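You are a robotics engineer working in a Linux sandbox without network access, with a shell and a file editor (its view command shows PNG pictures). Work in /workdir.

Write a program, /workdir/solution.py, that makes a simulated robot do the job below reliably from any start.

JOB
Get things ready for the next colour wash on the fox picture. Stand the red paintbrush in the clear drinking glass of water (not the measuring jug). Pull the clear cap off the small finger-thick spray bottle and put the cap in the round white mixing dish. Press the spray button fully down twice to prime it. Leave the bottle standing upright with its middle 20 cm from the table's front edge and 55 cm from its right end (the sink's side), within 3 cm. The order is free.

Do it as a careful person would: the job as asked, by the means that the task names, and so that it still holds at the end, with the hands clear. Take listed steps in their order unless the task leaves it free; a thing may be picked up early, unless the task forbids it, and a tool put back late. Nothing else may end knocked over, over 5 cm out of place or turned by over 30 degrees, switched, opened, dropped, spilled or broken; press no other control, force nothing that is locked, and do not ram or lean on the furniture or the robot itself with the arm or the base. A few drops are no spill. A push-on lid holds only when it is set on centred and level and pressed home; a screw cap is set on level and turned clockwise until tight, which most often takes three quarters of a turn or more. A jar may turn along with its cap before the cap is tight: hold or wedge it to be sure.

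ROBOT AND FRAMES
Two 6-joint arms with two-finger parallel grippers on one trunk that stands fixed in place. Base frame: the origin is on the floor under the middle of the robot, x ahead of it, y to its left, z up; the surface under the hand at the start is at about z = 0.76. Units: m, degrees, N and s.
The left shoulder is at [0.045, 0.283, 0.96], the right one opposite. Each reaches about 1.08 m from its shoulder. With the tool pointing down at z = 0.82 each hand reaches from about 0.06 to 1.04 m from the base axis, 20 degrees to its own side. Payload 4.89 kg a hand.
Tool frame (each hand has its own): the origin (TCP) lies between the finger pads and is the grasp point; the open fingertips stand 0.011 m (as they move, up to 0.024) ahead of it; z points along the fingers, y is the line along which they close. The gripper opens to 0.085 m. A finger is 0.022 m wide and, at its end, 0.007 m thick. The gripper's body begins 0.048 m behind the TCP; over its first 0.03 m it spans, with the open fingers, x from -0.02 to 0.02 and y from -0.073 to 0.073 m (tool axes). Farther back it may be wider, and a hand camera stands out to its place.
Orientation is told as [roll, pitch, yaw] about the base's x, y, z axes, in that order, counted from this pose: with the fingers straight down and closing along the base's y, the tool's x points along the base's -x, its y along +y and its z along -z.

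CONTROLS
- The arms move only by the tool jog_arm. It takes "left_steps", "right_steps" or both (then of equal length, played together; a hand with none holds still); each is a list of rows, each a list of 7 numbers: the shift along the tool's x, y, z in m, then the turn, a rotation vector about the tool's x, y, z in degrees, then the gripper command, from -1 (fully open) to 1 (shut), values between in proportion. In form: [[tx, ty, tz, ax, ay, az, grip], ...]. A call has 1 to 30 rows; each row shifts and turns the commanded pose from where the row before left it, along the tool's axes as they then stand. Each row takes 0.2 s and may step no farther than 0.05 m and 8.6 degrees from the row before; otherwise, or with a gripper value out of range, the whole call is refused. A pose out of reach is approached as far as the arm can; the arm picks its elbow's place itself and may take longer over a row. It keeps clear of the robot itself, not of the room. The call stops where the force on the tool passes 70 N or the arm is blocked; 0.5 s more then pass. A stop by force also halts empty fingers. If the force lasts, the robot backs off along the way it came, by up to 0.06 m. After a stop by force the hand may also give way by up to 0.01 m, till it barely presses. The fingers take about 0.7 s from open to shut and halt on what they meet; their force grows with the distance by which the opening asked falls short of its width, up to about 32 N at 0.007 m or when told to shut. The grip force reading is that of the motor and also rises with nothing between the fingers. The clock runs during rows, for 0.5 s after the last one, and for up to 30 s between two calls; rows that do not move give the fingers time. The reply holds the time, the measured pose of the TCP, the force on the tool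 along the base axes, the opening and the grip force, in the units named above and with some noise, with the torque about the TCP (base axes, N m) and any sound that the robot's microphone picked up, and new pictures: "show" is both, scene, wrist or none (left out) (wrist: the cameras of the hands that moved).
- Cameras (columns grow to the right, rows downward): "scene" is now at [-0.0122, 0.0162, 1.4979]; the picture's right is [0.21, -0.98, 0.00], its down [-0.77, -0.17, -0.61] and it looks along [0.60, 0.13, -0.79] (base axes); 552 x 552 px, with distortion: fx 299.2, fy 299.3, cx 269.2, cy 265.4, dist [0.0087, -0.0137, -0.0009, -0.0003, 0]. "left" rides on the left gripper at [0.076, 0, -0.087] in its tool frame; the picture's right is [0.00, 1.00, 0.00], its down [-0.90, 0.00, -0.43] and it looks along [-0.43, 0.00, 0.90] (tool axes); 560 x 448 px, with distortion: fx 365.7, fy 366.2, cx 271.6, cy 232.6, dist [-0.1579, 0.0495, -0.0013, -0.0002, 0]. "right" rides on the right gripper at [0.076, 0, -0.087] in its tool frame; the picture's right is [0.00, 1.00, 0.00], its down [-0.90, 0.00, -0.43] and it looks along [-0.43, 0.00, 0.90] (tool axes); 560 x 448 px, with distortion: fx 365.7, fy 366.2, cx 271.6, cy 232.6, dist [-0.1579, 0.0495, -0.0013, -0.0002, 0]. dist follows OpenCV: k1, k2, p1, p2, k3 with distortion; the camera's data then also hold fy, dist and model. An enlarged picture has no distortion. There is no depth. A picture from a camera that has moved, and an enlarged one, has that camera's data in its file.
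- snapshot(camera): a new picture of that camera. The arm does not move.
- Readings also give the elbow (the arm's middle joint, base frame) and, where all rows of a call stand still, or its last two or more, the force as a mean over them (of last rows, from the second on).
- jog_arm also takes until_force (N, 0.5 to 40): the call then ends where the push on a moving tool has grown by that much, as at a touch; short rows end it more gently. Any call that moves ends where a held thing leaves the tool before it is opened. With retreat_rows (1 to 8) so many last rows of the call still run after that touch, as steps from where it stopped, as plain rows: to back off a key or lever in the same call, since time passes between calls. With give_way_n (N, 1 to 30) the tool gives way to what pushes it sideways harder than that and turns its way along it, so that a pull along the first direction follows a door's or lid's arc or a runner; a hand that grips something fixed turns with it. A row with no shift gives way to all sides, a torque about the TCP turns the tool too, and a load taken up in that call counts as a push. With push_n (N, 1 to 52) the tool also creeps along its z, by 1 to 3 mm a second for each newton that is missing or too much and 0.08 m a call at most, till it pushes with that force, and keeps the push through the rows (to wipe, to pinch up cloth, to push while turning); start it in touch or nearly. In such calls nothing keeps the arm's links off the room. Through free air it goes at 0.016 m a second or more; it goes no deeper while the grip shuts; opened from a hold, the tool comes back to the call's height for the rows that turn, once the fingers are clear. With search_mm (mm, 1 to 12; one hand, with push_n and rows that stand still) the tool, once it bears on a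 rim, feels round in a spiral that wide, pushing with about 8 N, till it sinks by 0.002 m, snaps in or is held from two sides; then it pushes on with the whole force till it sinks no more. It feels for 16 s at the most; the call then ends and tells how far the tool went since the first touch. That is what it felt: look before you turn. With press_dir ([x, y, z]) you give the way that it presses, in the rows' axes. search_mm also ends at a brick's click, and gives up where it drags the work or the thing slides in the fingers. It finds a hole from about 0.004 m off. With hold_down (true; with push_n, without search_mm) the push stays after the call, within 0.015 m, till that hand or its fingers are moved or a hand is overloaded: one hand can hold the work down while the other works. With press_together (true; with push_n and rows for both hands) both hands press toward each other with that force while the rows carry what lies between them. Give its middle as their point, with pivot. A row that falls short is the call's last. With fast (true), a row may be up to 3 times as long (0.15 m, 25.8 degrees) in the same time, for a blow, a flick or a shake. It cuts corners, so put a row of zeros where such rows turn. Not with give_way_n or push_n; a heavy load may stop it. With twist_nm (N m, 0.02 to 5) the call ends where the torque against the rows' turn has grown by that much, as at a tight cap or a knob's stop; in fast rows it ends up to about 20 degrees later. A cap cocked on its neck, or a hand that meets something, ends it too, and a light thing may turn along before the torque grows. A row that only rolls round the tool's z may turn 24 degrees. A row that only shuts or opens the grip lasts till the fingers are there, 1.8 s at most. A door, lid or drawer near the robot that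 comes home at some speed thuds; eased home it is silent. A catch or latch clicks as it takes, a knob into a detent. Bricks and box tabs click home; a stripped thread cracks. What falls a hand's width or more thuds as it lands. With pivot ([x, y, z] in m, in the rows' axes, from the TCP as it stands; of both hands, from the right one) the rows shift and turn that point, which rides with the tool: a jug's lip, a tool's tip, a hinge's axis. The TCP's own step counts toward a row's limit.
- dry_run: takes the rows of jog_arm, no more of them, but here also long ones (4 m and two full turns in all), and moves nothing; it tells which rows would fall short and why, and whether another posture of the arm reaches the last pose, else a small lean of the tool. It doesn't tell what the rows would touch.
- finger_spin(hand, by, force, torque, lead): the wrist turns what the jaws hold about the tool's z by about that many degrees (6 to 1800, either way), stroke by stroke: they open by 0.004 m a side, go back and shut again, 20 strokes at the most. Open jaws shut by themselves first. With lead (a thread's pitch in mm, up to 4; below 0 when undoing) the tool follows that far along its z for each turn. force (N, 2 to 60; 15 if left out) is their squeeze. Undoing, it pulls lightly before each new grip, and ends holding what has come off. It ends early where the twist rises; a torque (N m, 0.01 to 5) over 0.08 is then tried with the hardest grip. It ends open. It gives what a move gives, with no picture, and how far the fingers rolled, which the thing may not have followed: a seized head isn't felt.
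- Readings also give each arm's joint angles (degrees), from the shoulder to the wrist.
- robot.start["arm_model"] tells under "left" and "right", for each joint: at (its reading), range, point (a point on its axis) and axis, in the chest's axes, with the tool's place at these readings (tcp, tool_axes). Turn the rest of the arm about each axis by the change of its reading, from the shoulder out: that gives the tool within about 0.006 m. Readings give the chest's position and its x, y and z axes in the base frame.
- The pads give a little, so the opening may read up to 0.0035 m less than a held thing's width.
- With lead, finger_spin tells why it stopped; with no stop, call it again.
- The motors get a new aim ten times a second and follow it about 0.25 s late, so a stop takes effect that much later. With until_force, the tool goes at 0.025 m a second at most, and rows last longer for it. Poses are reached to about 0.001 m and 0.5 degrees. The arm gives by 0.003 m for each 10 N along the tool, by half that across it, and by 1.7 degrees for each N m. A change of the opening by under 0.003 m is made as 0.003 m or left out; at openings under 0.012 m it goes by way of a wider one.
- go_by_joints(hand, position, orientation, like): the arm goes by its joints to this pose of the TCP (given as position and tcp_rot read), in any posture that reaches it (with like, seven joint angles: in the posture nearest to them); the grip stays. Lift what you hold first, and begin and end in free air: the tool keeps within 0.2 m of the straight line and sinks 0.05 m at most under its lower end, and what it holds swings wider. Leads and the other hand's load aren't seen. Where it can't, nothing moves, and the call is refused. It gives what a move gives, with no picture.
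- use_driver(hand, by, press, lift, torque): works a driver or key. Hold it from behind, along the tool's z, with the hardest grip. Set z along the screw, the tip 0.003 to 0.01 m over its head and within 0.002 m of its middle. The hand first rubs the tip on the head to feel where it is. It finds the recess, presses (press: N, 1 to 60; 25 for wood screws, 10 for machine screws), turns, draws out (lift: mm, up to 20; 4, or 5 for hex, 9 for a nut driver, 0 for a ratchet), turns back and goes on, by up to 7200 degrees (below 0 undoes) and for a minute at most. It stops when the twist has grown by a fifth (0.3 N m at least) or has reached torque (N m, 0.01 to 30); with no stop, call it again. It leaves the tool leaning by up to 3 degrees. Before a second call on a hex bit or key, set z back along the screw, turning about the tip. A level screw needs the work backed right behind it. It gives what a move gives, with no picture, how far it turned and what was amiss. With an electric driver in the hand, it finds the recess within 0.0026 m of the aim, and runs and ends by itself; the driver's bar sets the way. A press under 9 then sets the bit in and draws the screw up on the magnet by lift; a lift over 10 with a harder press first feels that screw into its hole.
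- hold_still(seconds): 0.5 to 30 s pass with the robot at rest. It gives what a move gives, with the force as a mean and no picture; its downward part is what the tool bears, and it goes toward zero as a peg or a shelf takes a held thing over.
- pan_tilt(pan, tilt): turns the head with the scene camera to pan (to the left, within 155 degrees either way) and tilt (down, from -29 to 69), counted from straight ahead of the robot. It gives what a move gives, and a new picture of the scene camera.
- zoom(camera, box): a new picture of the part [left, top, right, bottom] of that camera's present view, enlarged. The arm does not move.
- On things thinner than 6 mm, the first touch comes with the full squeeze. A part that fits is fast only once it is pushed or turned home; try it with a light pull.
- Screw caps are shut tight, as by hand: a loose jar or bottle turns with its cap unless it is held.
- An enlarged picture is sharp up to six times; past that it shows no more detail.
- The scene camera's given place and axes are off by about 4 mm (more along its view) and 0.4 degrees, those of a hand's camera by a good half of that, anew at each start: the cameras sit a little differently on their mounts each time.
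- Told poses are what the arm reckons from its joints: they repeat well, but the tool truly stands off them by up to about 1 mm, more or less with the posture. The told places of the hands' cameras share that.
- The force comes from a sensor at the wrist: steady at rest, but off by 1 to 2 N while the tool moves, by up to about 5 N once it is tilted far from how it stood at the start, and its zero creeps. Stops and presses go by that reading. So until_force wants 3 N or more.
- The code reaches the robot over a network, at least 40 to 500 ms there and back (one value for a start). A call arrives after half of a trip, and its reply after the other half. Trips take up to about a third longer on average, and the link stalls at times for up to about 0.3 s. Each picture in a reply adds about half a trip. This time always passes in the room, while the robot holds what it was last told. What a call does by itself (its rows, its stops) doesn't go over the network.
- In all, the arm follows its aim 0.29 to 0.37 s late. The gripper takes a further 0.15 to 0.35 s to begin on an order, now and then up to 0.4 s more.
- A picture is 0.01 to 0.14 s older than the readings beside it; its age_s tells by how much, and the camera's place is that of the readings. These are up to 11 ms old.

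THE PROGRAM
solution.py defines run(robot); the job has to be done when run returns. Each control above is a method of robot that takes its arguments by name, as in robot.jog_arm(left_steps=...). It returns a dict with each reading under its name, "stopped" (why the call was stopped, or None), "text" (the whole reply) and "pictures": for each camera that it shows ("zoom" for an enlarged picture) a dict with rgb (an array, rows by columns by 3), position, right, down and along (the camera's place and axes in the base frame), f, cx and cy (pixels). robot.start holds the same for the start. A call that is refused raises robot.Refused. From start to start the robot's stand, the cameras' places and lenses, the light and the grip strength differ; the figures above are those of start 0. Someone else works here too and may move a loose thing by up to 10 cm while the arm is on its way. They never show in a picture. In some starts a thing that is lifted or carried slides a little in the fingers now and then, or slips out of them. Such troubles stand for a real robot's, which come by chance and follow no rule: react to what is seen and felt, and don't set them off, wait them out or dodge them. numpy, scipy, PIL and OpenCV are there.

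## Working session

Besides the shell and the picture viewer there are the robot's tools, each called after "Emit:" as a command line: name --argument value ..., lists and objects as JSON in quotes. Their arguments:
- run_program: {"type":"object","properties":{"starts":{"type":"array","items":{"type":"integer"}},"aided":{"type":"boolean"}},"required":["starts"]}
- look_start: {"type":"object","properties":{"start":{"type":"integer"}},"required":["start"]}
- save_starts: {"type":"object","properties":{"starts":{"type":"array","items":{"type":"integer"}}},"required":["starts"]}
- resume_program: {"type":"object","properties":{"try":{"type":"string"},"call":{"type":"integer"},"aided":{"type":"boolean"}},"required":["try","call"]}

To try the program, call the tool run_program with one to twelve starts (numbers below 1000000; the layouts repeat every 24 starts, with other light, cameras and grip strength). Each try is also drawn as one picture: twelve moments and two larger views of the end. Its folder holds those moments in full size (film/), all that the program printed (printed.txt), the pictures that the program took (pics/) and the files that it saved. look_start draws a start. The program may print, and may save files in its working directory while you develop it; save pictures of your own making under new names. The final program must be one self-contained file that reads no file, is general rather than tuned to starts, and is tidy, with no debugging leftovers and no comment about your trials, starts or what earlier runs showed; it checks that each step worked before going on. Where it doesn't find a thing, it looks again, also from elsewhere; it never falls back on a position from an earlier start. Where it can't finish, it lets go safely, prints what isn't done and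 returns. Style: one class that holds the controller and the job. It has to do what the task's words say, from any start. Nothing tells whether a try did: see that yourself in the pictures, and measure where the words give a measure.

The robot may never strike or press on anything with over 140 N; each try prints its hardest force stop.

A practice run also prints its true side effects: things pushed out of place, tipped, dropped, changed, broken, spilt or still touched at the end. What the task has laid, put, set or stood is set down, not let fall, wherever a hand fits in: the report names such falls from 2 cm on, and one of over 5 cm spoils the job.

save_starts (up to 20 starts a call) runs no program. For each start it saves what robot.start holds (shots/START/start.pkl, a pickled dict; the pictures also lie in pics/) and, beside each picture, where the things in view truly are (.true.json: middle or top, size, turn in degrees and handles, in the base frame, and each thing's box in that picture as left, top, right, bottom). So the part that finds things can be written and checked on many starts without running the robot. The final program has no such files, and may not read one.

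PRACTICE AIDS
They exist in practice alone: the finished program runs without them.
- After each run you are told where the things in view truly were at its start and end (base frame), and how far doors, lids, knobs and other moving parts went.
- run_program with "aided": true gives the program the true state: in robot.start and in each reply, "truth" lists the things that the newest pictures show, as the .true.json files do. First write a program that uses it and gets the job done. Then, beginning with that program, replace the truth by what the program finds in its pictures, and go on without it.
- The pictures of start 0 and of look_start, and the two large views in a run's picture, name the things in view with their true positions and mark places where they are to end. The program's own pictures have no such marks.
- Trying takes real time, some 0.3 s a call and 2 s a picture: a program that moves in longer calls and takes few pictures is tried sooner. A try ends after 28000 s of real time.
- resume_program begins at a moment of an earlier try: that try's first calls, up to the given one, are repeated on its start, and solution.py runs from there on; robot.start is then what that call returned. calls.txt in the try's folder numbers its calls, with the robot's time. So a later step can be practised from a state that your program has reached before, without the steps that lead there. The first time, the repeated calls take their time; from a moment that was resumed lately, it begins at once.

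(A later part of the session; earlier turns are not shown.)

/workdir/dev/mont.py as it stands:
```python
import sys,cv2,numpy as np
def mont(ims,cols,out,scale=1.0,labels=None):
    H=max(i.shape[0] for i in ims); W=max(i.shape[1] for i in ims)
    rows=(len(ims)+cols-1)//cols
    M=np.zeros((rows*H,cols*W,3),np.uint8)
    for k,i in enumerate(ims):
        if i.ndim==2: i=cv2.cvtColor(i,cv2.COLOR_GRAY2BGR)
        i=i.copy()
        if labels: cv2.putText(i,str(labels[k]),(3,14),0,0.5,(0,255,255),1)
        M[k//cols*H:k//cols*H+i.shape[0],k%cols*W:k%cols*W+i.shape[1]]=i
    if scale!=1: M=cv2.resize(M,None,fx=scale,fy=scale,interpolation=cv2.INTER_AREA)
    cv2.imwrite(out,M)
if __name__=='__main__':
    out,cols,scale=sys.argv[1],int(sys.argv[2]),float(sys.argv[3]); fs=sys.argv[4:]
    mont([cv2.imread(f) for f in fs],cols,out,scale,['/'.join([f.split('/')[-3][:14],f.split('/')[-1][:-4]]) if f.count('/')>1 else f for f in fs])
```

```bash
cd /workdir && sed -n 720,1100p dev/main.py
```

```text
    def quarter_turn(self, thing, spot, standing):
        """Tip the thing at the spot over by a quarter turn: its left end comes to point down."""
        heights = (thing.length / 2, thing.radius)[::1 if standing else -1]
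        before, after = (at_height(spot, height) - FINGERTIP * tool_axes(pitch, 90)[:, 2]
                         for height, pitch in zip(heights, (-45, 45)))
        self.move("right", before + 0.05 * UP, (-45, 90))
        self.move("right", before, step=0.01)
        if not self.grasp("right", thing):
            raise RuntimeError(f"the {thing.name} was missed")
        self.move("right", before + (thing.length / 2 + 0.01) * UP, step=0.01)
        self.move("right", after + 0.02 * UP, (45, 90))
        self.lower("right", after)
        self.release("right")
        self.places[thing.name] = spot

    def changes(self, earlier):
        """What has changed since these views, apart from the top of the bottle."""
        self.jaws("right", OPEN)
        changes = [difference(view, view.again()) for view in earlier]
        top = self.places[BOTTLE.name] + (CAP.seat + CAP.length / 2) * UP
        for view in changes:
            row, column = np.indices(view.usable.shape)
            u, v = project(view, top)
            view.usable &= np.hypot(column - u, row - v) > 0.03 * view.f / norm(top - view.eye)
        return changes

    def find_cap(self):
        """Sightings of the fallen cap, by the hand's camera or else by the head's."""
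        def on_dish_rim(place):
            return -0.018 < norm(place - self.places[DISH.name]) - DISH.radius < 0.007

        for earlier in (self.path_views + self.dish_views, self.table_views):
            self.clear_hands()
            changes = self.changes(earlier)
            found = [seen for places in shaded(changes, self.places[CAP.name], 0.4)
                     for seen in find_round(changes, CAP, places, [UP] + level_axes(180, 10))
                     if seen.score > CAP.sure and not on_dish_rim(seen.place)]
            if found:
                return found
        raise RuntimeError("the cap is nowhere to be seen")

    def recover_cap(self):
        """Find the fallen cap, turn it until its open end is down, and end holding it."""
        found = self.find_cap()
        spot, bare = self.turning_place = self.turning_place or self.free_spot(found[0].place)
        if not any(self.fetch(CAP, seen, spot) for seen in found):
            raise RuntimeError("the cap could not be picked up")
        self.places[CAP.name] = spot
        for _ in range(6):
            if not self.pick("right", CAP, spot, 0):
                break
            standing = not self.gripped_by_ends()
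            self.release("right", 0.04)
            if standing and self.pick("right", CAP, spot, 90):
                grasped = self.position("right")
                view = self.peek(spot)
                middle = at_height(spot, CAP.length / 2) + self.position("right") - grasped
                if open_end_down(bare, view, middle):
                    return
                self.lower("right", grasped)
                self.release("right", 0.04)
            self.quarter_turn(CAP, spot, standing)
        raise RuntimeError("the cap could not be stood upright")

    def peek(self, spot):
        """An enlarged view of the gap between the right hand's fingers, just over the spot."""
        self.travel("right", at_height(spot, HOVER / 2), UPRIGHT)
        picture = self.call("snapshot", camera="right")["pictures"]["right"]
        return self.enlarge("right", picture["cx"], picture["cy"] + 0.2 * picture["f"],
                            0.25 * picture["f"])

    # ------------------------------------------------------------------------------ the bottle

    def bottle_placed(self):
        if self.goal is None:
            self.find_goal()
            self.scan()
        self.bottle = self.locate(BOTTLE)
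        return self.bottle.standing and norm(self.bottle.place - self.goal) < 0.012

    def bottle_attitude(self, place, glass):
        """An attitude in which the right hand reaches the bottle and keeps clear of the glass."""
        for pitch in (0, -20):
            for yaw in (90, 60, 120, 30, 150, 0, -30):
                axes = tool_axes(pitch, yaw)
                wrist = at_height(place, HOVER) - WRIST_TO_TCP * axes[:, 2]
                knuckles = place + np.linspace(-0.04, 0.04, 5)[:, None] * axes[:, 1]
                clear = glass is None or norm(knuckles - glass).min() > GLASS.radius + 0.025
                if clear and norm(wrist - SHOULDERS["right"]) < WRIST_REACH:
                    return pitch, yaw
        raise RuntimeError("the hand has no room to take the bottle")

    def move_bottle(self):
        place = self.bottle.place
        if not self.bottle.standing:
            if not self.fetch(BOTTLE, self.bottle, self.goal):
                raise RuntimeError("the bottle could not be picked up")
            self.quarter_turn(BOTTLE, self.goal, False)
            return
        glass = next((seen.place for seen in search(self.bottle.views, GLASS, place, 0.16)
                      if seen.score > GLASS.sure), None)
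        pitch, yaw = self.bottle_attitude(place, glass)
        view = self.look("right", at_height(place, HOVER), (pitch, yaw))
        place = self.confirm(view, BOTTLE, place, 0.008).place
        self.jaws("right", 0.05)
        grip = at_height(place, 0.048) - 0.012 * tool_axes(pitch, yaw)[:, 2]
        self.move("right", at_height(grip, HOVER))
        if self.feel("right", grip, force=4) or not self.grasp("right", BOTTLE):
            raise RuntimeError("the bottle was missed")
        way = np.linspace(place, self.goal, 30)
        blocked = glass is not None and norm(way - glass).min() < min(
            0.11, norm(place - glass) - 0.01)
        target = at_height(self.goal, 0.048) - 0.012 * tool_axes(pitch, 90)[:, 2]
        self.carry("right", target, (pitch, 90), GLASS.length + 0.01 if blocked else 0.025)
        self.places[BOTTLE.name] = self.goal
        self.release("right")

    def hold_bottle(self):
        """Hold the bottle low with the left hand; the right hand ends over it."""
        if not self.achieve(self.bottle_placed, self.move_bottle):
            raise LookupError("the bottle does not stand at its place")
        view = self.look("right", at_height(self.bottle.place, HOVER))
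        place = self.confirm(view, BOTTLE, self.bottle.place, 0.008).place
        if norm(place - self.goal) < 0.006:
            place = self.goal  # the fingers set it down more exactly than the camera sees it
        attitude = (-45, -90)
        forward = tool_axes(*attitude)[:, 2]
        grip = at_height(place, 0.029) - 0.008 * forward
        self.jaws("right", 0.05)
        self.jaws("left", 0.06)
        self.move("left", grip - 0.2 * forward, attitude)
        self.move("left", grip, step=0.02)
        self.jaws("left", 0)
        if not self.holds("left", BOTTLE):
            raise RuntimeError("the left hand missed the bottle")
        self.places[BOTTLE.name] = place

    # ------------------------------------------------------------------------------ the cap

    def pull_cap(self):
        self.scan()
        self.table_views = [view for _, view in self.tiles]
        dish = self.locate(DISH)
        self.dish_views = dish.views
        self.path_views = [self.look_down("right", place, CLOSE_VIEW + 0.02)[0]
                           for place in np.linspace(dish.place, self.goal, 5)]
        self.hold_bottle()
        bottle = self.places[BOTTLE.name]
        grip = at_height(bottle, CAP.seat + FINGERTIP + 0.003)
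        self.move("right", at_height(bottle, HOVER))
        if self.feel("right", grip, force=4) or not self.grasp("right", CAP):
            raise RuntimeError("the cap was missed")
        if self.pulls:
            self.jaws("right", 0)
        self.pulls += 1
        self.held["right"] = None
        reply = self.jog("right", grip + 0.036 * UP, step=0.002, pressing=True)
        if not self.grips("left"):
            self.held["right"] = BOTTLE if self.grips("right") else None
            raise RuntimeError("the bottle came up with its cap")
        self.cap_on = not (self.grips("right") or "pop" in str(reply.get("heard")))
        self.places[CAP.name] = bottle
        if not self.grips("right") or reply["stopped"]:
            raise RuntimeError("the fingers slid off the cap")
        aside = bottle + 0.07 * unit(dish.place - bottle)
        self.held["right"] = CAP
        self.rest["right"] = (at_height(aside, FINGERTIP + 0.003), self.aim["right"][1])
        self.move("right", at_height(aside, self.position("right")[2] - TABLE), step=0.02)

    def move_cap(self):
        self.cap_set_down = False
        if self.cap_on:
            self.pull_cap()
        else:
            self.recover_cap()
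        height = self.rest["right"][0][2] - TABLE
        for rechecked in range(TRIES):
            dish = self.places[DISH.name]
            station = at_height(dish + 0.025 * LEFT, height + 0.033)
            self.move("right", at_height(self.position("right"), height + 0.033), step=0.02)
            self.move("right", station, UPRIGHT, step=0.02)
            found = search([self.look("right", station)], DISH, dish, 0.005)
            if found and found[0].score > 0.65 * DISH.sure:
                self.carry("right", at_height(dish, height + DISH.floor), UPRIGHT, 0.02)
                on_floor = self.position("right")[2] > TABLE + height + DISH.floor / 2
                if on_floor or rechecked:
                    break
            self.dish_views = self.locate(DISH).views
        else:
            raise RuntimeError("the dish keeps moving")
        self.places[CAP.name], self.cap_set_down = dish, True
        self.release("right")

    def cap_in_dish(self):
        if not self.cap_set_down:
            return False
        changes = self.changes(self.dish_views)
        patches = shaded(changes, at_height(self.places[CAP.name], DISH.floor), 0.03)
        if not patches:
            return False
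        upright, lying = (find_round(changes, CAP, patches[0], axes)[0].score
                          for axes in ([UP], level_axes(180, 10)))
        return lying < max(0.25, upright + 0.05)

    # ------------------------------------------------------------------------------ the pump

    def primed(self):
        return self.presses >= 2

    def prime(self):
        if self.cap_on:
            raise RuntimeError("the cap still covers the button")
        if not self.grips("left"):
            self.hold_bottle()
        bottle, touch = self.places[BOTTLE.name], BOTTLE.length + FINGERTIP
        self.travel("right", at_height(bottle, HOVER), UPRIGHT)
        self.jaws("right", 0)
        self.move("right", at_height(bottle, touch + 0.008), step=0.02)
        while not self.primed():
            down = self.press(bottle, touch)
            self.presses += down
            self.move("right", at_height(bottle, touch + 0.008), step=0.005)
            if not down:
                raise RuntimeError("the button did not go fully down")
        self.travel("right", at_height(bottle, CLOSE_VIEW), UPRIGHT)
        self.release("left", 0.12)

    def press(self, bottle, touch):
        """One stroke on the button. Returns whether it clicked or came to a hard stop."""
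        sunk = []
        for overtravel in (0.022, 0.028):  # the arm gives, so this sets the force
            reply = self.jog("right", at_height(bottle, touch - overtravel), step=0.002,
                             pressing=True)
            if "click" in str(reply.get("heard")):
                return True
            sunk.append(TABLE + touch - self.measured("right")[0][2])
        return 0.004 < sunk[1] < 0.009 and sunk[1] - sunk[0] < 0.0005

    # ------------------------------------------------------------------------------ the brush

    def brush_in_glass(self):
        self.glass = self.locate(GLASS)
        return handle_on_rim(self.glass.views, self.glass.place)

    def pick_brush(self):
        """Take the brush a little behind its middle, its bristles along the tool's -x."""
        seen = self.locate(BRUSH)
        grip = seen.place - 0.018 * seen.axis
        attitude = (0, self.reachable_yaw("left", grip, azimuth(seen.axis)))
        view = self.look("left", at_height(grip, HOVER), attitude)
        seen = self.confirm(view, BRUSH, seen.place, 0.015, 0.9)
        if not self.pick("left", BRUSH, seen.place - 0.018 * seen.axis, azimuth(seen.axis)):
            raise RuntimeError("the brush was missed")

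    def move_brush(self):
        self.pick_brush()
        glass, (pitch, yaw) = self.glass.place, (72, 105)
        tip = np.array([-0.132, 0, 0.02])  # in the tool's axes
        over = np.array([0, 0.008, GLASS.length + 0.03])

        def station():
            return glass + over - tool_axes(pitch, yaw) @ tip

        here = self.position("left")
        self.move("left", here + 0.05 * UP, step=0.01)
        self.move("left", at_height(np.minimum(here, glass - 0.2 * AHEAD), 0.28), (pitch, yaw))
        for _ in range(TRIES):
            self.move("left", station(), (pitch, yaw))
            position, axes = self.position("left"), tool_axes(pitch, yaw)
            view = self.scene_view(glass + GLASS.length * UP)
            seen = self.confirm(view, GLASS, glass, 0.125, 0.9)
            if norm(seen.place - glass) > 0.02:
                glass = self.places[GLASS.name] = seen.place
                continue
            for handle in find_handle(view, position, 0.08, -axes[:, 0], axes[:, 2],
                                      position + 0.012 * axes[:, 2]):
                end = handle.place + (BRUSH.length - BRUSH.handle / 2) * handle.axis
                end = axes.T @ (end - position - (seen.place - glass)[1] * LEFT)
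                if handle.score > 0.7 and norm(end - tip) > 0.012:
                    slid = np.degrees(np.arcsin(handle.axis @ axes[:, 2]))
                    tip, pitch = end * [1, 0, 1], np.clip(72 - slid, 30, 85)
                    self.move("left", station(), (pitch, yaw))
            break
        else:
            raise RuntimeError("the glass keeps moving")
        self.lower("left", station() - (over[2] - GLASS.floor) * UP)
        self.places[BRUSH.name] = glass
        self.release("left")

    # ------------------------------------------------------------------------------ the job

    def achieve(self, done, act):
        """Act until the check holds, starting afresh with empty hands after any trouble."""
        for tries_left in range(TRIES, -1, -1):
            try:
                if done():
                    return True
                if tries_left:
                    act()
            except (RuntimeError, LookupError, self.robot.Refused) as trouble:
                print(f"Trouble: {trouble}.")
                self.clear_hands()
                if isinstance(trouble, LookupError):
                    break
        return False

    def run(self):
        results = {}
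        for task, done, act in (
                ("standing the bottle at its place", self.bottle_placed, self.move_bottle),
                ("putting the cap in the dish", self.cap_in_dish, self.move_cap),
                ("priming the pump", self.primed, self.prime),
                ("standing the brush in the glass", self.brush_in_glass, self.move_brush),
                ("standing the bottle at its place", self.bottle_placed, self.move_bottle)):
            results[task] = self.achieve(done, act)
        self.clear_hands()
        undone = [task for task, worked in results.items() if not worked]
        print("Not done: " + "; ".join(undone) + "." if undone else "The job is done.")


def run(robot):
    WashSetup(robot).run()
```

```bash
cd /workdir && awk 'length>100{print FILENAME": "FNR": "length}' dev/main.py; python3 -m pyflakes dev/main.py 2>&1 | head; cp dev/main.py solution.py; python3 -c "import ast;ast.parse(open('solution.py').read())"; ls; cat dev/data.py | head -60
```

```text
python3.13: No module named pyflakes
dev
log.txt
pics
runs
shots
solution.py
start0
tmp
import pickle,glob,cv2,numpy as np,sys
sys.path.insert(0,'/workdir/dev')
from mont import mont
def load(run,tags=None):
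    out=[]
    for m in pickle.load(open(run+'/meta.pkl','rb')):
        if tags and m['tag'] not in tags: continue
        m=dict(m); m['pic']=dict(m['pic'],rgb=cv2.imread(run+'/'+m['file'])[...,::-1].copy()); m['run']=run; out.append(m)
    return out
def runs(*pats): return sorted(r for p in pats for r in glob.glob('/workdir/runs/'+p) if glob.glob(r+'/meta.pkl'))
def proj(p,P):
    d=np.array(P)-p['position']; z=d@p['along']; x=d@p['right']/z; y=d@p['down']/z
    if 'dist' in p:
        r2=x*x+y*y; k=1+p['dist'][0]*r2+p['dist'][1]*r2*r2; x,y=x*k,y*k
    return p['cx']+p['f']*x,p['cy']+p['f']*y
def crop(m,P,half,size=160):
    p=m['pic']; u,v=proj(p,P); h=half*p['f']/((np.array(P)-p['position'])@p['along'])
    s=size/2/h
    return cv2.warpAffine(p['rgb'][...,::-1],np.array([[s,0,size/2-s*u],[0,s,size/2-s*v]]),(size,size),flags=cv2.INTER_CUBIC)
```

Emit:
run_program --starts '[100,101,102,103,104,105,106,107,108,109,110,111]' --aided false

```text
start 100: the program ran to its end; ended at 692 s after 523 calls; force stops 0; side effects: none; picture: runs/024_start100/film.png
truly, at the start (base frame, m): red paintbrush middle [0.563, 0.033, 0.764], turned -57.0 degrees; water glass middle [0.79, -0.039, 0.817], turned -90.0 degrees; small spray bottle middle [0.772, -0.132, 0.798], turned -90.0 degrees; spray button middle [0.772, -0.132, 0.841], slid to -0.0 (shut 0.0, open 0.005); table front top [0.345, 0.05, 0.76], turned -90.0 degrees; painted fox card middle [0.68, 0.07, 0.76], turned -92.0 degrees; dark red felt pen middle [0.674, 0.204, 0.764], turned -146.0 degrees; spray bottle cap middle [0.772, -0.132, 0.837], turned -90.0 degrees; clear ruler middle [0.612, 0.255, 0.761], turned -60.0 degrees; blank card middle [0.585, -0.25, 0.76], turned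 -93.0 degrees; dark red pen cap middle [0.635, 0.262, 0.764], turned -146.0 degrees; orange felt pen middle [0.732, 0.174, 0.764], turned 28.0 degrees; yellow paint pan middle [0.715, -0.28, 0.766], turned -50.0 degrees; orange paint pan middle [0.715, -0.242, 0.766], turned -90.0 degrees; red paint pan middle [0.715, -0.318, 0.766], turned -10.0 degrees; scarlet felt pen middle [0.673, 0.272, 0.764], turned -157.0 degrees
truly, at the end (base frame, m): red paintbrush middle [0.797, -0.059, 0.852], turned -13.0 degrees; water glass middle [0.79, -0.039, 0.817], turned -90.0 degrees; small spray bottle middle [0.429, -0.099, 0.798], turned -89.0 degrees; spray button middle [0.429, -0.099, 0.841], slid to -0.0 (shut 0.0, open 0.005); table front top [0.345, 0.05, 0.76], turned -90.0 degrees; fan rotor middle [0.748, 0.555, 0.875], turned to 0.0 degrees (shut 0.0, open 360.0); paper ball middle [0.53, -0.58, 0.775], turned -70.0 degrees; pencil middle [0.49, 0.38, 0.764], turned -87.0 degrees; pencil sketch card middle [0.59, 0.428, 0.76], turned -86.0 degrees; scarlet pen cap middle [0.646, 0.337, 0.764], turned -157.0 degrees; sponge middle [0.7, -0.835, 0.926]; dark red pen cap middle [0.635, 0.262, 0.764], turned -146.0 degrees; clear ruler middle [0.612, 0.255, 0.761], turned -60.0 degrees
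truly, parts that move: spray button slides from 0 (shut) to 5 (open) mm: -0 at the start, -0 to -0 on the way, -0 at the end; fan rotor turns from 0 (shut) to 360 (open) degrees: 0 at the start, 0 to 0 on the way, 0 at the end; fan switch slides from 0 (shut) to 12 (open) mm: 0 at the start, 0 to 0 on the way, 0 at the end
Trouble: the right hand did not arrive: out of reach.
Trouble: the right hand did not arrive: out of reach.
Trouble: the right hand did not arrive: out of reach.
Trouble: the right hand did not arrive: out of reach.
Trouble: the right hand did not arrive: out of reach.
Trouble: the right hand did not arrive: out of reach.
Trouble: the right hand did not arrive: out of reach.
Trouble: the right hand did not arrive: out of reach.
Trouble: the cap still covers the button.
Trouble: the cap still covers the button.
Trouble: the cap still covers the button.
Trouble: the cap still covers the button.
Trouble: the cap still covers the button.
Trouble: the cap still covers the button.
Trouble: the cap still covers the button.
Trouble: the cap still covers the button.
Not done: putting the cap in the dish; priming the pump.

start 101: the program ran to its end; ended at 313 s after 163 calls; force stops 0; side effects: none; picture: runs/024_start101/film.png
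truly, at the start (base frame, m): red paintbrush middle [0.563, 0.083, 0.764], turned -57.0 degrees; water glass middle [0.79, 0.011, 0.817], turned -90.0 degrees; small spray bottle middle [0.772, -0.082, 0.798], turned -90.0 degrees; spray button middle [0.772, -0.082, 0.841], slid to -0.0 (shut 0.0, open 0.005); table front top [0.345, 0.1, 0.76], turned -90.0 degrees; clear ruler middle [0.612, 0.305, 0.761], turned -60.0 degrees; dark red pen cap middle [0.635, 0.312, 0.764], turned -146.0 degrees; dark red felt pen middle [0.674, 0.254, 0.764], turned -146.0 degrees; blank card middle [0.585, -0.2, 0.76], turned -93.0 degrees; scarlet felt pen middle [0.674, 0.322, 0.764], turned -157.0 degrees; painted fox card middle [0.68, 0.12, 0.76], turned -92.0 degrees; salmon pen cap middle [0.677, 0.343, 0.764], turned -145.0 degrees; orange felt pen middle [0.732, 0.224, 0.764], turned 28.0 degrees; salmon felt pen middle [0.716, 0.285, 0.764], turned -145.0 degrees; scarlet pen cap middle [0.646, 0.387, 0.764], turned -157.0 degrees; pencil middle [0.49, 0.43, 0.764], turned -87.0 degrees
truly, at the end (base frame, m): red paintbrush middle [0.797, -0.013, 0.857], turned 15.0 degrees; water glass middle [0.79, 0.011, 0.817], turned -90.0 degrees; small spray bottle middle [0.418, -0.049, 0.798], turned -90.0 degrees; spray button middle [0.418, -0.049, 0.841], slid to -0.0 (shut 0.0, open 0.005); table front top [0.345, 0.1, 0.76], turned -90.0 degrees; paper ball middle [0.53, -0.53, 0.775], turned -70.0 degrees; pencil middle [0.49, 0.43, 0.764], turned -87.0 degrees; pencil sketch card middle [0.59, 0.478, 0.76], turned -86.0 degrees; fan rotor middle [0.748, 0.605, 0.875], turned to 0.0 degrees (shut 0.0, open 360.0); sponge middle [0.7, -0.785, 0.926]; scarlet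 pen cap middle [0.646, 0.387, 0.764], turned -157.0 degrees; clear ruler middle [0.612, 0.305, 0.761], turned -60.0 degrees; dark red pen cap middle [0.635, 0.312, 0.764], turned -146.0 degrees; salmon pen cap middle [0.677, 0.343, 0.764], turned -145.0 degrees; scarlet felt pen middle [0.674, 0.322, 0.764], turned -157.0 degrees
truly, parts that move: spray button slides from 0 (shut) to 5 (open) mm: -0 at the start, -0 to 5 on the way, -0 at the end; fan rotor turns from 0 (shut) to 360 (open) degrees: 0 at the start, 0 to 0 on the way, 0 at the end
The job is done.

start 102: the program ran to its end; ended at 271 s after 150 calls; force stops 0; side effects: none; picture: runs/024_start102/film.png
truly, at the start (base frame, m): red paintbrush middle [0.563, 0.134, 0.764], turned -57.0 degrees; water glass middle [0.79, 0.061, 0.817], turned -90.0 degrees; small spray bottle middle [0.772, -0.032, 0.798], turned -90.0 degrees; spray button middle [0.772, -0.032, 0.841], slid to -0.0 (shut 0.0, open 0.005); table front top [0.345, 0.15, 0.76], turned -90.0 degrees; painted fox card middle [0.68, 0.17, 0.76], turned -92.0 degrees; dark red felt pen middle [0.673, 0.304, 0.764], turned -146.0 degrees; clear ruler middle [0.612, 0.355, 0.761], turned -60.0 degrees; dark red pen cap middle [0.635, 0.362, 0.764], turned -146.0 degrees; orange felt pen middle [0.732, 0.274, 0.764], turned 28.0 degrees; scarlet felt pen middle [0.673, 0.373, 0.764], turned -157.0 degrees; salmon felt pen middle [0.716, 0.335, 0.764], turned -145.0 degrees; orange pen cap middle [0.765, 0.212, 0.764], turned 28.0 degrees; salmon pen cap middle [0.677, 0.393, 0.764], turned -145.0 degrees; spray bottle cap middle [0.772, -0.032, 0.837], turned -90.0 degrees; fineliner middle [0.787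, 0.128, 0.765], turned 150.0 degrees
truly, at the end (base frame, m): red paintbrush middle [0.8, 0.038, 0.857], turned 14.0 degrees; water glass middle [0.79, 0.061, 0.817], turned -90.0 degrees; small spray bottle middle [0.42, -0.001, 0.798], turned -90.0 degrees; spray button middle [0.42, -0.001, 0.841], slid to -0.0 (shut 0.0, open 0.005); table front top [0.345, 0.15, 0.76], turned -90.0 degrees; sponge middle [0.7, -0.735, 0.926]; pencil middle [0.49, 0.48, 0.764], turned -87.0 degrees; paper ball middle [0.53, -0.48, 0.775], turned -70.0 degrees; pencil sketch card middle [0.59, 0.528, 0.76], turned -86.0 degrees; scarlet pen cap middle [0.646, 0.437, 0.764], turned -157.0 degrees; clear ruler middle [0.612, 0.355, 0.761], turned -60.0 degrees; dark red pen cap middle [0.635, 0.362, 0.764], turned -146.0 degrees; fan rotor middle [0.748, 0.655, 0.875], turned to 0.0 degrees (shut 0.0, open 360.0); salmon pen cap middle [0.677, 0.393, 0.764], turned -145.0 degrees; scarlet felt pen middle [0.673, 0.373, 0.764], turned -157.0 degrees
truly, parts that move: spray button slides from 0 (shut) to 5 (open) mm: -0 at the start, -0 to 5 on the way, -0 at the end; fan rotor turns from 0 (shut) to 360 (open) degrees: 0 at the start, 0 to 0 on the way, 0 at the end
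The job is done.

start 103: the program ran to its end; ended at 271 s after 150 calls; force stops 0; side effects: none; picture: runs/024_start103/film.png
truly, at the start (base frame, m): red paintbrush middle [0.563, 0.033, 0.764], turned -57.0 degrees; water glass middle [0.79, -0.039, 0.817], turned -90.0 degrees; small spray bottle middle [0.772, -0.132, 0.798], turned -90.0 degrees; spray button middle [0.772, -0.132, 0.841], slid to -0.0 (shut 0.0, open 0.005); table front top [0.345, 0.05, 0.76], turned -90.0 degrees; blank card middle [0.585, -0.25, 0.76], turned -93.0 degrees; red paint pan middle [0.715, -0.318, 0.766], turned -10.0 degrees; yellow paint pan middle [0.715, -0.28, 0.766], turned -50.0 degrees; clear ruler middle [0.612, 0.255, 0.761], turned -60.0 degrees; orange paint pan middle [0.715, -0.242, 0.766], turned -90.0 degrees; dark red pen cap middle [0.635, 0.262, 0.764], turned -146.0 degrees; spray bottle cap middle [0.772, -0.132, 0.837], turned -90.0 degrees; dark red felt pen middle [0.674, 0.204, 0.764], turned -146.0 degrees; paint tin middle [0.735, -0.28, 0.766], turned -90.0 degrees; green paint pan middle [0.755, -0.318, 0.766], turned 110.0 degrees; blue paint pan middle [0.755, -0.28, 0.766], turned 70.0 degrees
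truly, at the end (base frame, m): red paintbrush middle [0.798, -0.062, 0.856], turned 17.0 degrees; water glass middle [0.79, -0.039, 0.817], turned -90.0 degrees; small spray bottle middle [0.422, -0.101, 0.798], turned -90.0 degrees; spray button middle [0.422, -0.101, 0.841], slid to -0.0 (shut 0.0, open 0.005); table front top [0.345, 0.05, 0.76], turned -90.0 degrees; fan rotor middle [0.748, 0.555, 0.875], turned to 0.0 degrees (shut 0.0, open 360.0); paper ball middle [0.53, -0.58, 0.775], turned -70.0 degrees; pencil middle [0.49, 0.38, 0.764], turned -87.0 degrees; pencil sketch card middle [0.59, 0.428, 0.76], turned -86.0 degrees; scarlet pen cap middle [0.646, 0.337, 0.764], turned -157.0 degrees; sponge middle [0.7, -0.835, 0.926]; dark red pen cap middle [0.635, 0.262, 0.764], turned -146.0 degrees; clear ruler middle [0.612, 0.255, 0.761], turned -60.0 degrees
truly, parts that move: spray button slides from 0 (shut) to 5 (open) mm: -0 at the start, -0 to 5 on the way, -0 at the end; fan rotor turns from 0 (shut) to 360 (open) degrees: 0 at the start, 0 to 0 on the way, 0 at the end; fan switch slides from 0 (shut) to 12 (open) mm: 0 at the start, 0 to 0 on the way, 0 at the end
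The job is done.

start 104: the program ran to its end; ended at 254 s after 149 calls; force stops 0; side effects: none; picture: runs/024_start104/film.png
truly, at the start (base frame, m): red paintbrush middle [0.563, 0.083, 0.764], turned -57.0 degrees; water glass middle [0.79, 0.011, 0.817], turned -90.0 degrees; small spray bottle middle [0.772, -0.082, 0.798], turned -90.0 degrees; spray button middle [0.772, -0.082, 0.841], slid to -0.0 (shut 0.0, open 0.005); table front top [0.345, 0.1, 0.76], turned -90.0 degrees; blank card middle [0.585, -0.2, 0.76], turned -93.0 degrees; red paint pan middle [0.715, -0.268, 0.766], turned -10.0 degrees; yellow paint pan middle [0.715, -0.23, 0.766], turned -50.0 degrees; orange paint pan middle [0.715, -0.192, 0.766], turned -90.0 degrees; paint tin middle [0.735, -0.23, 0.766], turned -90.0 degrees; green paint pan middle [0.755, -0.268, 0.766], turned 110.0 degrees; blue paint pan middle [0.755, -0.23, 0.766], turned 70.0 degrees; mixing dish middle [0.75, -0.37, 0.769], turned -90.0 degrees; spray bottle cap middle [0.772, -0.082, 0.837], turned -90.0 degrees; brown paint pan middle [0.755, -0.192, 0.766], turned 30.0 degrees; paper ball middle [0.53, -0.53, 0.775], turned -70.0 degrees
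truly, at the end (base frame, m): red paintbrush middle [0.801, -0.011, 0.855], turned 14.0 degrees; water glass middle [0.79, 0.011, 0.817], turned -90.0 degrees; small spray bottle middle [0.419, -0.051, 0.798], turned -90.0 degrees; spray button middle [0.419, -0.051, 0.841], slid to -0.0 (shut 0.0, open 0.005); table front top [0.345, 0.1, 0.76], turned -90.0 degrees; paper ball middle [0.53, -0.53, 0.775], turned -70.0 degrees; pencil middle [0.49, 0.43, 0.764], turned -87.0 degrees; pencil sketch card middle [0.59, 0.478, 0.76], turned -86.0 degrees; fan rotor middle [0.748, 0.605, 0.875], turned to 0.0 degrees (shut 0.0, open 360.0); sponge middle [0.7, -0.785, 0.926]; scarlet pen cap middle [0.646, 0.387, 0.764], turned -157.0 degrees; clear ruler middle [0.612, 0.305, 0.761], turned -60.0 degrees; dark red pen cap middle [0.635, 0.312, 0.764], turned -146.0 degrees; salmon pen cap middle [0.677, 0.343, 0.764], turned -145.0 degrees; scarlet felt pen middle [0.674, 0.322, 0.764], turned -157.0 degrees
truly, parts that move: spray button slides from 0 (shut) to 5 (open) mm: -0 at the start, -0 to 5 on the way, -0 at the end; fan rotor turns from 0 (shut) to 360 (open) degrees: 0 at the start, 0 to 0 on the way, 0 at the end
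The job is done.

start 105: the program ran to its end; ended at 234 s after 149 calls; force stops 0; side effects: none; picture: runs/024_start105/film.png
truly, at the start (base frame, m): red paintbrush middle [0.563, 0.034, 0.764], turned -57.0 degrees; water glass middle [0.79, -0.039, 0.817], turned -90.0 degrees; small spray bottle middle [0.772, -0.132, 0.798], turned -90.0 degrees; spray button middle [0.772, -0.132, 0.841], slid to -0.0 (shut 0.0, open 0.005); table front top [0.345, 0.05, 0.76], turned -90.0 degrees; paper ball middle [0.53, -0.58, 0.775], turned -70.0 degrees; mixing dish middle [0.75, -0.42, 0.769], turned -90.0 degrees; red paint pan middle [0.715, -0.318, 0.766], turned -10.0 degrees; ink pad middle [0.73, -0.57, 0.768], turned -90.0 degrees; blank card middle [0.585, -0.25, 0.76], turned -93.0 degrees; yellow paint pan middle [0.715, -0.28, 0.766], turned -50.0 degrees; green paint pan middle [0.755, -0.318, 0.766], turned 110.0 degrees; paint tin middle [0.735, -0.28, 0.766], turned -90.0 degrees; blue paint pan middle [0.755, -0.28, 0.766], turned 70.0 degrees; orange paint pan middle [0.715, -0.242, 0.766], turned -90.0 degrees; clear ruler middle [0.612, 0.255, 0.761], turned -60.0 degrees
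truly, at the end (base frame, m): red paintbrush middle [0.8, -0.062, 0.856], turned 15.0 degrees; water glass middle [0.79, -0.039, 0.817], turned -90.0 degrees; small spray bottle middle [0.418, -0.101, 0.798], turned -90.0 degrees; spray button middle [0.418, -0.101, 0.841], slid to -0.0 (shut 0.0, open 0.005); table front top [0.345, 0.05, 0.76], turned -90.0 degrees; fan rotor middle [0.748, 0.555, 0.875], turned to 0.0 degrees (shut 0.0, open 360.0); paper ball middle [0.53, -0.58, 0.775], turned -70.0 degrees; pencil middle [0.49, 0.38, 0.764], turned -87.0 degrees; pencil sketch card middle [0.59, 0.428, 0.76], turned -86.0 degrees; scarlet pen cap middle [0.646, 0.337, 0.764], turned -157.0 degrees; sponge middle [0.7, -0.835, 0.926]; dark red pen cap middle [0.635, 0.262, 0.764], turned -146.0 degrees; clear ruler middle [0.612, 0.255, 0.761], turned -60.0 degrees
truly, parts that move: spray button slides from 0 (shut) to 5 (open) mm: -0 at the start, -0 to 5 on the way, -0 at the end; fan rotor turns from 0 (shut) to 360 (open) degrees: 0 at the start, 0 to 0 on the way, 0 at the end; fan switch slides from 0 (shut) to 12 (open) mm: 0 at the start, 0 to 0 on the way, 0 at the end
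The job is done.

start 106: the program ran to its end; ended at 267 s after 150 calls; force stops 0; side effects: none; picture: runs/024_start106/film.png
truly, at the start (base frame, m): red paintbrush middle [0.563, 0.083, 0.764], turned -57.0 degrees; water glass middle [0.79, 0.011, 0.817], turned -90.0 degrees; small spray bottle middle [0.772, -0.082, 0.798], turned -90.0 degrees; spray button middle [0.772, -0.082, 0.841], slid to -0.0 (shut 0.0, open 0.005); table front top [0.345, 0.1, 0.76], turned -90.0 degrees; blank card middle [0.585, -0.2, 0.76], turned -93.0 degrees; yellow paint pan middle [0.715, -0.23, 0.766], turned -50.0 degrees; spray bottle cap middle [0.772, -0.082, 0.837], turned -90.0 degrees; red paint pan middle [0.715, -0.268, 0.766], turned -10.0 degrees; orange paint pan middle [0.715, -0.192, 0.766], turned -90.0 degrees; paint tin middle [0.735, -0.23, 0.766], turned -90.0 degrees; blue paint pan middle [0.755, -0.23, 0.766], turned 70.0 degrees; green paint pan middle [0.755, -0.268, 0.766], turned 110.0 degrees; brown paint pan middle [0.755, -0.192, 0.766], turned 30.0 degrees; clear ruler middle [0.612, 0.305, 0.761], turned -60.0 degrees; dark red pen cap middle [0.635, 0.312, 0.764], turned -146.0 degrees
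truly, at the end (base frame, m): red paintbrush middle [0.799, -0.012, 0.856], turned 14.0 degrees; water glass middle [0.79, 0.011, 0.817], turned -90.0 degrees; small spray bottle middle [0.423, -0.051, 0.798], turned -90.0 degrees; spray button middle [0.423, -0.051, 0.841], slid to -0.0 (shut 0.0, open 0.005); table front top [0.345, 0.1, 0.76], turned -90.0 degrees; paper ball middle [0.53, -0.53, 0.775], turned -70.0 degrees; pencil middle [0.49, 0.43, 0.764], turned -87.0 degrees; pencil sketch card middle [0.59, 0.478, 0.76], turned -86.0 degrees; fan rotor middle [0.748, 0.605, 0.875], turned to 0.0 degrees (shut 0.0, open 360.0); sponge middle [0.7, -0.785, 0.926]; scarlet pen cap middle [0.646, 0.387, 0.764], turned -157.0 degrees; clear ruler middle [0.612, 0.305, 0.761], turned -60.0 degrees; dark red pen cap middle [0.635, 0.312, 0.764], turned -146.0 degrees; salmon pen cap middle [0.677, 0.343, 0.764], turned -145.0 degrees; scarlet felt pen middle [0.674, 0.322, 0.764], turned -157.0 degrees
truly, parts that move: spray button slides from 0 (shut) to 5 (open) mm: -0 at the start, -0 to 5 on the way, -0 at the end; fan rotor turns from 0 (shut) to 360 (open) degrees: 0 at the start, 0 to 0 on the way, 0 at the end
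The job is done.

start 107: the program ran to its end; ended at 245 s after 151 calls; force stops 0; side effects: none; picture: runs/024_start107/film.png
truly, at the start (base frame, m): red paintbrush middle [0.563, 0.033, 0.764], turned -57.0 degrees; water glass middle [0.79, -0.039, 0.817], turned -90.0 degrees; small spray bottle middle [0.772, -0.132, 0.798], turned -90.0 degrees; spray button middle [0.772, -0.132, 0.841], slid to -0.0 (shut 0.0, open 0.005); table front top [0.345, 0.05, 0.76], turned -90.0 degrees; blank card middle [0.585, -0.25, 0.76], turned -93.0 degrees; painted fox card middle [0.68, 0.07, 0.76], turned -92.0 degrees; dark red felt pen middle [0.674, 0.204, 0.764], turned -146.0 degrees; clear ruler middle [0.612, 0.255, 0.761], turned -60.0 degrees; dark red pen cap middle [0.635, 0.262, 0.764], turned -146.0 degrees; spray bottle cap middle [0.772, -0.132, 0.837], turned -90.0 degrees; orange felt pen middle [0.732, 0.174, 0.764], turned 28.0 degrees; scarlet felt pen middle [0.673, 0.272, 0.764], turned -157.0 degrees; orange paint pan middle [0.715, -0.242, 0.766], turned -90.0 degrees; salmon felt pen middle [0.716, 0.235, 0.764], turned -145.0 degrees; yellow paint pan middle [0.715, -0.28, 0.766], turned -50.0 degrees
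truly, at the end (base frame, m): red paintbrush middle [0.798, -0.063, 0.857], turned 13.0 degrees; water glass middle [0.79, -0.039, 0.817], turned -90.0 degrees; small spray bottle middle [0.427, -0.099, 0.798], turned -90.0 degrees; spray button middle [0.427, -0.099, 0.841], slid to -0.0 (shut 0.0, open 0.005); table front top [0.345, 0.05, 0.76], turned -90.0 degrees; fan rotor middle [0.748, 0.555, 0.875], turned to 0.0 degrees (shut 0.0, open 360.0); paper ball middle [0.53, -0.58, 0.775], turned -70.0 degrees; pencil middle [0.49, 0.38, 0.764], turned -87.0 degrees; pencil sketch card middle [0.59, 0.428, 0.76], turned -86.0 degrees; scarlet pen cap middle [0.646, 0.337, 0.764], turned -157.0 degrees; fan switch middle [0.734, 0.537, 0.788], slid to 0.0 (shut 0.0, open 0.012); sponge middle [0.7, -0.835, 0.926]; dark red pen cap middle [0.635, 0.262, 0.764], turned -146.0 degrees; clear ruler middle [0.612, 0.255, 0.761], turned -60.0 degrees
truly, parts that move: spray button slides from 0 (shut) to 5 (open) mm: -0 at the start, -0 to 5 on the way, -0 at the end; fan rotor turns from 0 (shut) to 360 (open) degrees: 0 at the start, 0 to 0 on the way, 0 at the end; fan switch slides from 0 (shut) to 12 (open) mm: 0 at the start, 0 to 0 on the way, 0 at the end
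The job is done.

start 108: the program ran to its end; ended at 334 s after 201 calls; force stops 0; side effects: none; picture: runs/024_start108/film.png
truly, at the start (base frame, m): red paintbrush middle [0.563, 0.083, 0.764], turned -57.0 degrees; water glass middle [0.79, 0.011, 0.817], turned -90.0 degrees; small spray bottle middle [0.772, -0.082, 0.798], turned -90.0 degrees; spray button middle [0.772, -0.082, 0.841], slid to -0.0 (shut 0.0, open 0.005); table front top [0.345, 0.1, 0.76], turned -90.0 degrees; dark red pen cap middle [0.635, 0.312, 0.764], turned -146.0 degrees; blank card middle [0.585, -0.2, 0.76], turned -93.0 degrees; clear ruler middle [0.612, 0.305, 0.761], turned -60.0 degrees; dark red felt pen middle [0.674, 0.254, 0.764], turned -146.0 degrees; scarlet felt pen middle [0.674, 0.322, 0.764], turned -157.0 degrees; salmon pen cap middle [0.677, 0.343, 0.764], turned -145.0 degrees; scarlet pen cap middle [0.646, 0.387, 0.764], turned -157.0 degrees; salmon felt pen middle [0.716, 0.285, 0.764], turned -145.0 degrees; orange felt pen middle [0.732, 0.224, 0.764], turned 28.0 degrees
truly, at the end (base frame, m): red paintbrush middle [0.799, -0.013, 0.857], turned 14.0 degrees; water glass middle [0.79, 0.011, 0.817], turned -90.0 degrees; small spray bottle middle [0.423, -0.051, 0.798], turned -90.0 degrees; spray button middle [0.423, -0.051, 0.841], slid to -0.0 (shut 0.0, open 0.005); table front top [0.345, 0.1, 0.76], turned -90.0 degrees; paper ball middle [0.53, -0.53, 0.775], turned -70.0 degrees; pencil middle [0.49, 0.43, 0.764], turned -87.0 degrees; pencil sketch card middle [0.59, 0.478, 0.76], turned -86.0 degrees; fan rotor middle [0.748, 0.605, 0.875], turned to 0.0 degrees (shut 0.0, open 360.0); sponge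 middle [0.7, -0.785, 0.926]; scarlet pen cap middle [0.646, 0.387, 0.764], turned -157.0 degrees; clear ruler middle [0.612, 0.305, 0.761], turned -60.0 degrees; dark red pen cap middle [0.635, 0.312, 0.764], turned -146.0 degrees; salmon pen cap middle [0.677, 0.343, 0.764], turned -145.0 degrees; scarlet felt pen middle [0.674, 0.322, 0.764], turned -157.0 degrees
truly, parts that move: spray button slides from 0 (shut) to 5 (open) mm: -0 at the start, -0 to 5 on the way, -0 at the end; fan rotor turns from 0 (shut) to 360 (open) degrees: 0 at the start, 0 to 0 on the way, 0 at the end
Trouble: the fingers slid off the cap.
The job is done.

start 109: the program ran to its end; ended at 283 s after 150 calls; force stops 0; side effects: none; picture: runs/024_start109/film.png
truly, at the start (base frame, m): red paintbrush middle [0.563, 0.033, 0.764], turned -57.0 degrees; water glass middle [0.79, -0.039, 0.817], turned -90.0 degrees; small spray bottle middle [0.772, -0.132, 0.798], turned -90.0 degrees; spray button middle [0.772, -0.132, 0.841], slid to -0.0 (shut 0.0, open 0.005); table front top [0.345, 0.05, 0.76], turned -90.0 degrees; blank card middle [0.585, -0.25, 0.76], turned -93.0 degrees; spray bottle cap middle [0.772, -0.132, 0.837], turned -90.0 degrees; yellow paint pan middle [0.715, -0.28, 0.766], turned -50.0 degrees; orange paint pan middle [0.715, -0.242, 0.766], turned -90.0 degrees; red paint pan middle [0.715, -0.318, 0.766], turned -10.0 degrees; paint tin middle [0.735, -0.28, 0.766], turned -90.0 degrees; blue paint pan middle [0.755, -0.28, 0.766], turned 70.0 degrees; brown paint pan middle [0.755, -0.242, 0.766], turned 30.0 degrees; green paint pan middle [0.755, -0.318, 0.766], turned 110.0 degrees
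truly, at the end (base frame, m): red paintbrush middle [0.796, -0.063, 0.857], turned 15.0 degrees; water glass middle [0.79, -0.039, 0.817], turned -90.0 degrees; small spray bottle middle [0.416, -0.104, 0.798], turned -89.0 degrees; spray button middle [0.416, -0.104, 0.841], slid to -0.0 (shut 0.0, open 0.005); table front top [0.345, 0.05, 0.76], turned -90.0 degrees; fan rotor middle [0.748, 0.555, 0.875], turned to 0.0 degrees (shut 0.0, open 360.0); paper ball middle [0.53, -0.58, 0.775], turned -70.0 degrees; pencil middle [0.49, 0.38, 0.764], turned -87.0 degrees; pencil sketch card middle [0.59, 0.428, 0.76], turned -86.0 degrees; scarlet pen cap middle [0.646, 0.337, 0.764], turned -157.0 degrees; sponge middle [0.7, -0.835, 0.926]; dark red pen cap middle [0.635, 0.262, 0.764], turned -146.0 degrees; clear ruler middle [0.612, 0.255, 0.761], turned -60.0 degrees
truly, parts that move: spray button slides from 0 (shut) to 5 (open) mm: -0 at the start, -0 to -0 on the way, -0 at the end; fan rotor turns from 0 (shut) to 360 (open) degrees: 0 at the start, 0 to 0 on the way, 0 at the end; fan switch slides from 0 (shut) to 12 (open) mm: 0 at the start, 0 to 0 on the way, 0 at the end
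The job is done.

start 110: the program ran to its end; ended at 259 s after 181 calls; force stops 0; side effects: none; picture: runs/024_start110/film.png
truly, at the start (base frame, m): red paintbrush middle [0.563, 0.083, 0.764], turned -57.0 degrees; water glass middle [0.79, 0.011, 0.817], turned -90.0 degrees; small spray bottle middle [0.772, -0.082, 0.798], turned -90.0 degrees; spray button middle [0.772, -0.082, 0.841], slid to -0.0 (shut 0.0, open 0.005); table front top [0.345, 0.1, 0.76], turned -90.0 degrees; blank card middle [0.585, -0.2, 0.76], turned -93.0 degrees; red paint pan middle [0.715, -0.268, 0.766], turned -10.0 degrees; yellow paint pan middle [0.715, -0.23, 0.766], turned -50.0 degrees; orange paint pan middle [0.715, -0.192, 0.766], turned -90.0 degrees; paint tin middle [0.735, -0.23, 0.766], turned -90.0 degrees; green paint pan middle [0.755, -0.268, 0.766], turned 110.0 degrees; blue paint pan middle [0.755, -0.23, 0.766], turned 70.0 degrees; mixing dish middle [0.75, -0.37, 0.769], turned -90.0 degrees; spray bottle cap middle [0.772, -0.082, 0.837], turned -90.0 degrees; brown paint pan middle [0.755, -0.192, 0.766], turned 30.0 degrees; paper ball middle [0.53, -0.53, 0.775], turned -70.0 degrees
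truly, at the end (base frame, m): red paintbrush middle [0.795, -0.014, 0.857], turned 14.0 degrees; water glass middle [0.79, 0.011, 0.817], turned -90.0 degrees; small spray bottle middle [0.419, -0.049, 0.798], turned -90.0 degrees; spray button middle [0.419, -0.049, 0.841], slid to -0.0 (shut 0.0, open 0.005); table front top [0.345, 0.1, 0.76], turned -90.0 degrees; pencil middle [0.49, 0.43, 0.764], turned -87.0 degrees; paper ball middle [0.53, -0.53, 0.775], turned -70.0 degrees; pencil sketch card middle [0.59, 0.478, 0.76], turned -86.0 degrees; fan rotor middle [0.748, 0.605, 0.875], turned to 0.0 degrees (shut 0.0, open 360.0); sponge middle [0.7, -0.785, 0.926]; scarlet pen cap middle [0.646, 0.387, 0.764], turned -157.0 degrees; clear ruler middle [0.612, 0.305, 0.761], turned -60.0 degrees; dark red pen cap middle [0.635, 0.312, 0.764], turned -146.0 degrees; salmon pen cap middle [0.677, 0.343, 0.764], turned -145.0 degrees; scarlet felt pen middle [0.674, 0.322, 0.764], turned -157.0 degrees
truly, parts that move: spray button slides from 0 (shut) to 5 (open) mm: -0 at the start, -0 to 5 on the way, -0 at the end; fan rotor turns from 0 (shut) to 360 (open) degrees: 0 at the start, 0 to 0 on the way, 0 at the end
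The job is done.

start 111: the program ran to its end; ended at 251 s after 151 calls; force stops 0; side effects: none; picture: runs/024_start111/film.png
truly, at the start (base frame, m): red paintbrush middle [0.563, 0.033, 0.764], turned -57.0 degrees; water glass middle [0.79, -0.039, 0.817], turned -90.0 degrees; small spray bottle middle [0.772, -0.132, 0.798], turned -90.0 degrees; spray button middle [0.772, -0.132, 0.841], slid to -0.0 (shut 0.0, open 0.005); table front top [0.345, 0.05, 0.76], turned -90.0 degrees; red paint pan middle [0.715, -0.318, 0.766], turned -10.0 degrees; yellow paint pan middle [0.715, -0.28, 0.766], turned -50.0 degrees; green paint pan middle [0.755, -0.318, 0.766], turned 110.0 degrees; mixing dish middle [0.75, -0.42, 0.769], turned -90.0 degrees; paint tin middle [0.735, -0.28, 0.766], turned -90.0 degrees; blue paint pan middle [0.755, -0.28, 0.766], turned 70.0 degrees; orange paint pan middle [0.715, -0.242, 0.766], turned -90.0 degrees; blank card middle [0.585, -0.25, 0.76], turned -93.0 degrees; spray bottle cap middle [0.772, -0.132, 0.837], turned -90.0 degrees; brown paint pan middle [0.755, -0.242, 0.766], turned 30.0 degrees; ink pad middle [0.73, -0.57, 0.768], turned -90.0 degrees
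truly, at the end (base frame, m): red paintbrush middle [0.799, -0.062, 0.856], turned 12.0 degrees; water glass middle [0.79, -0.039, 0.817], turned -90.0 degrees; small spray bottle middle [0.428, -0.1, 0.798], turned -90.0 degrees; spray button middle [0.428, -0.1, 0.841], slid to -0.0 (shut 0.0, open 0.005); table front top [0.345, 0.05, 0.76], turned -90.0 degrees; fan rotor middle [0.748, 0.555, 0.875], turned to 0.0 degrees (shut 0.0, open 360.0); paper ball middle [0.53, -0.58, 0.775], turned -70.0 degrees; pencil middle [0.49, 0.38, 0.764], turned -87.0 degrees; pencil sketch card middle [0.59, 0.428, 0.76], turned -86.0 degrees; scarlet pen cap middle [0.646, 0.337, 0.764], turned -157.0 degrees; sponge middle [0.7, -0.835, 0.926]; dark red pen cap middle [0.635, 0.262, 0.764], turned -146.0 degrees; clear ruler middle [0.612, 0.255, 0.761], turned -60.0 degrees
truly, parts that move: spray button slides from 0 (shut) to 5 (open) mm: -0 at the start, -0 to 5 on the way, -0 at the end; fan rotor turns from 0 (shut) to 360 (open) degrees: 0 at the start, 0 to 0 on the way, 0 at the end; fan switch slides from 0 (shut) to 12 (open) mm: 0 at the start, 0 to 0 on the way, 0 at the end
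The job is done.
```

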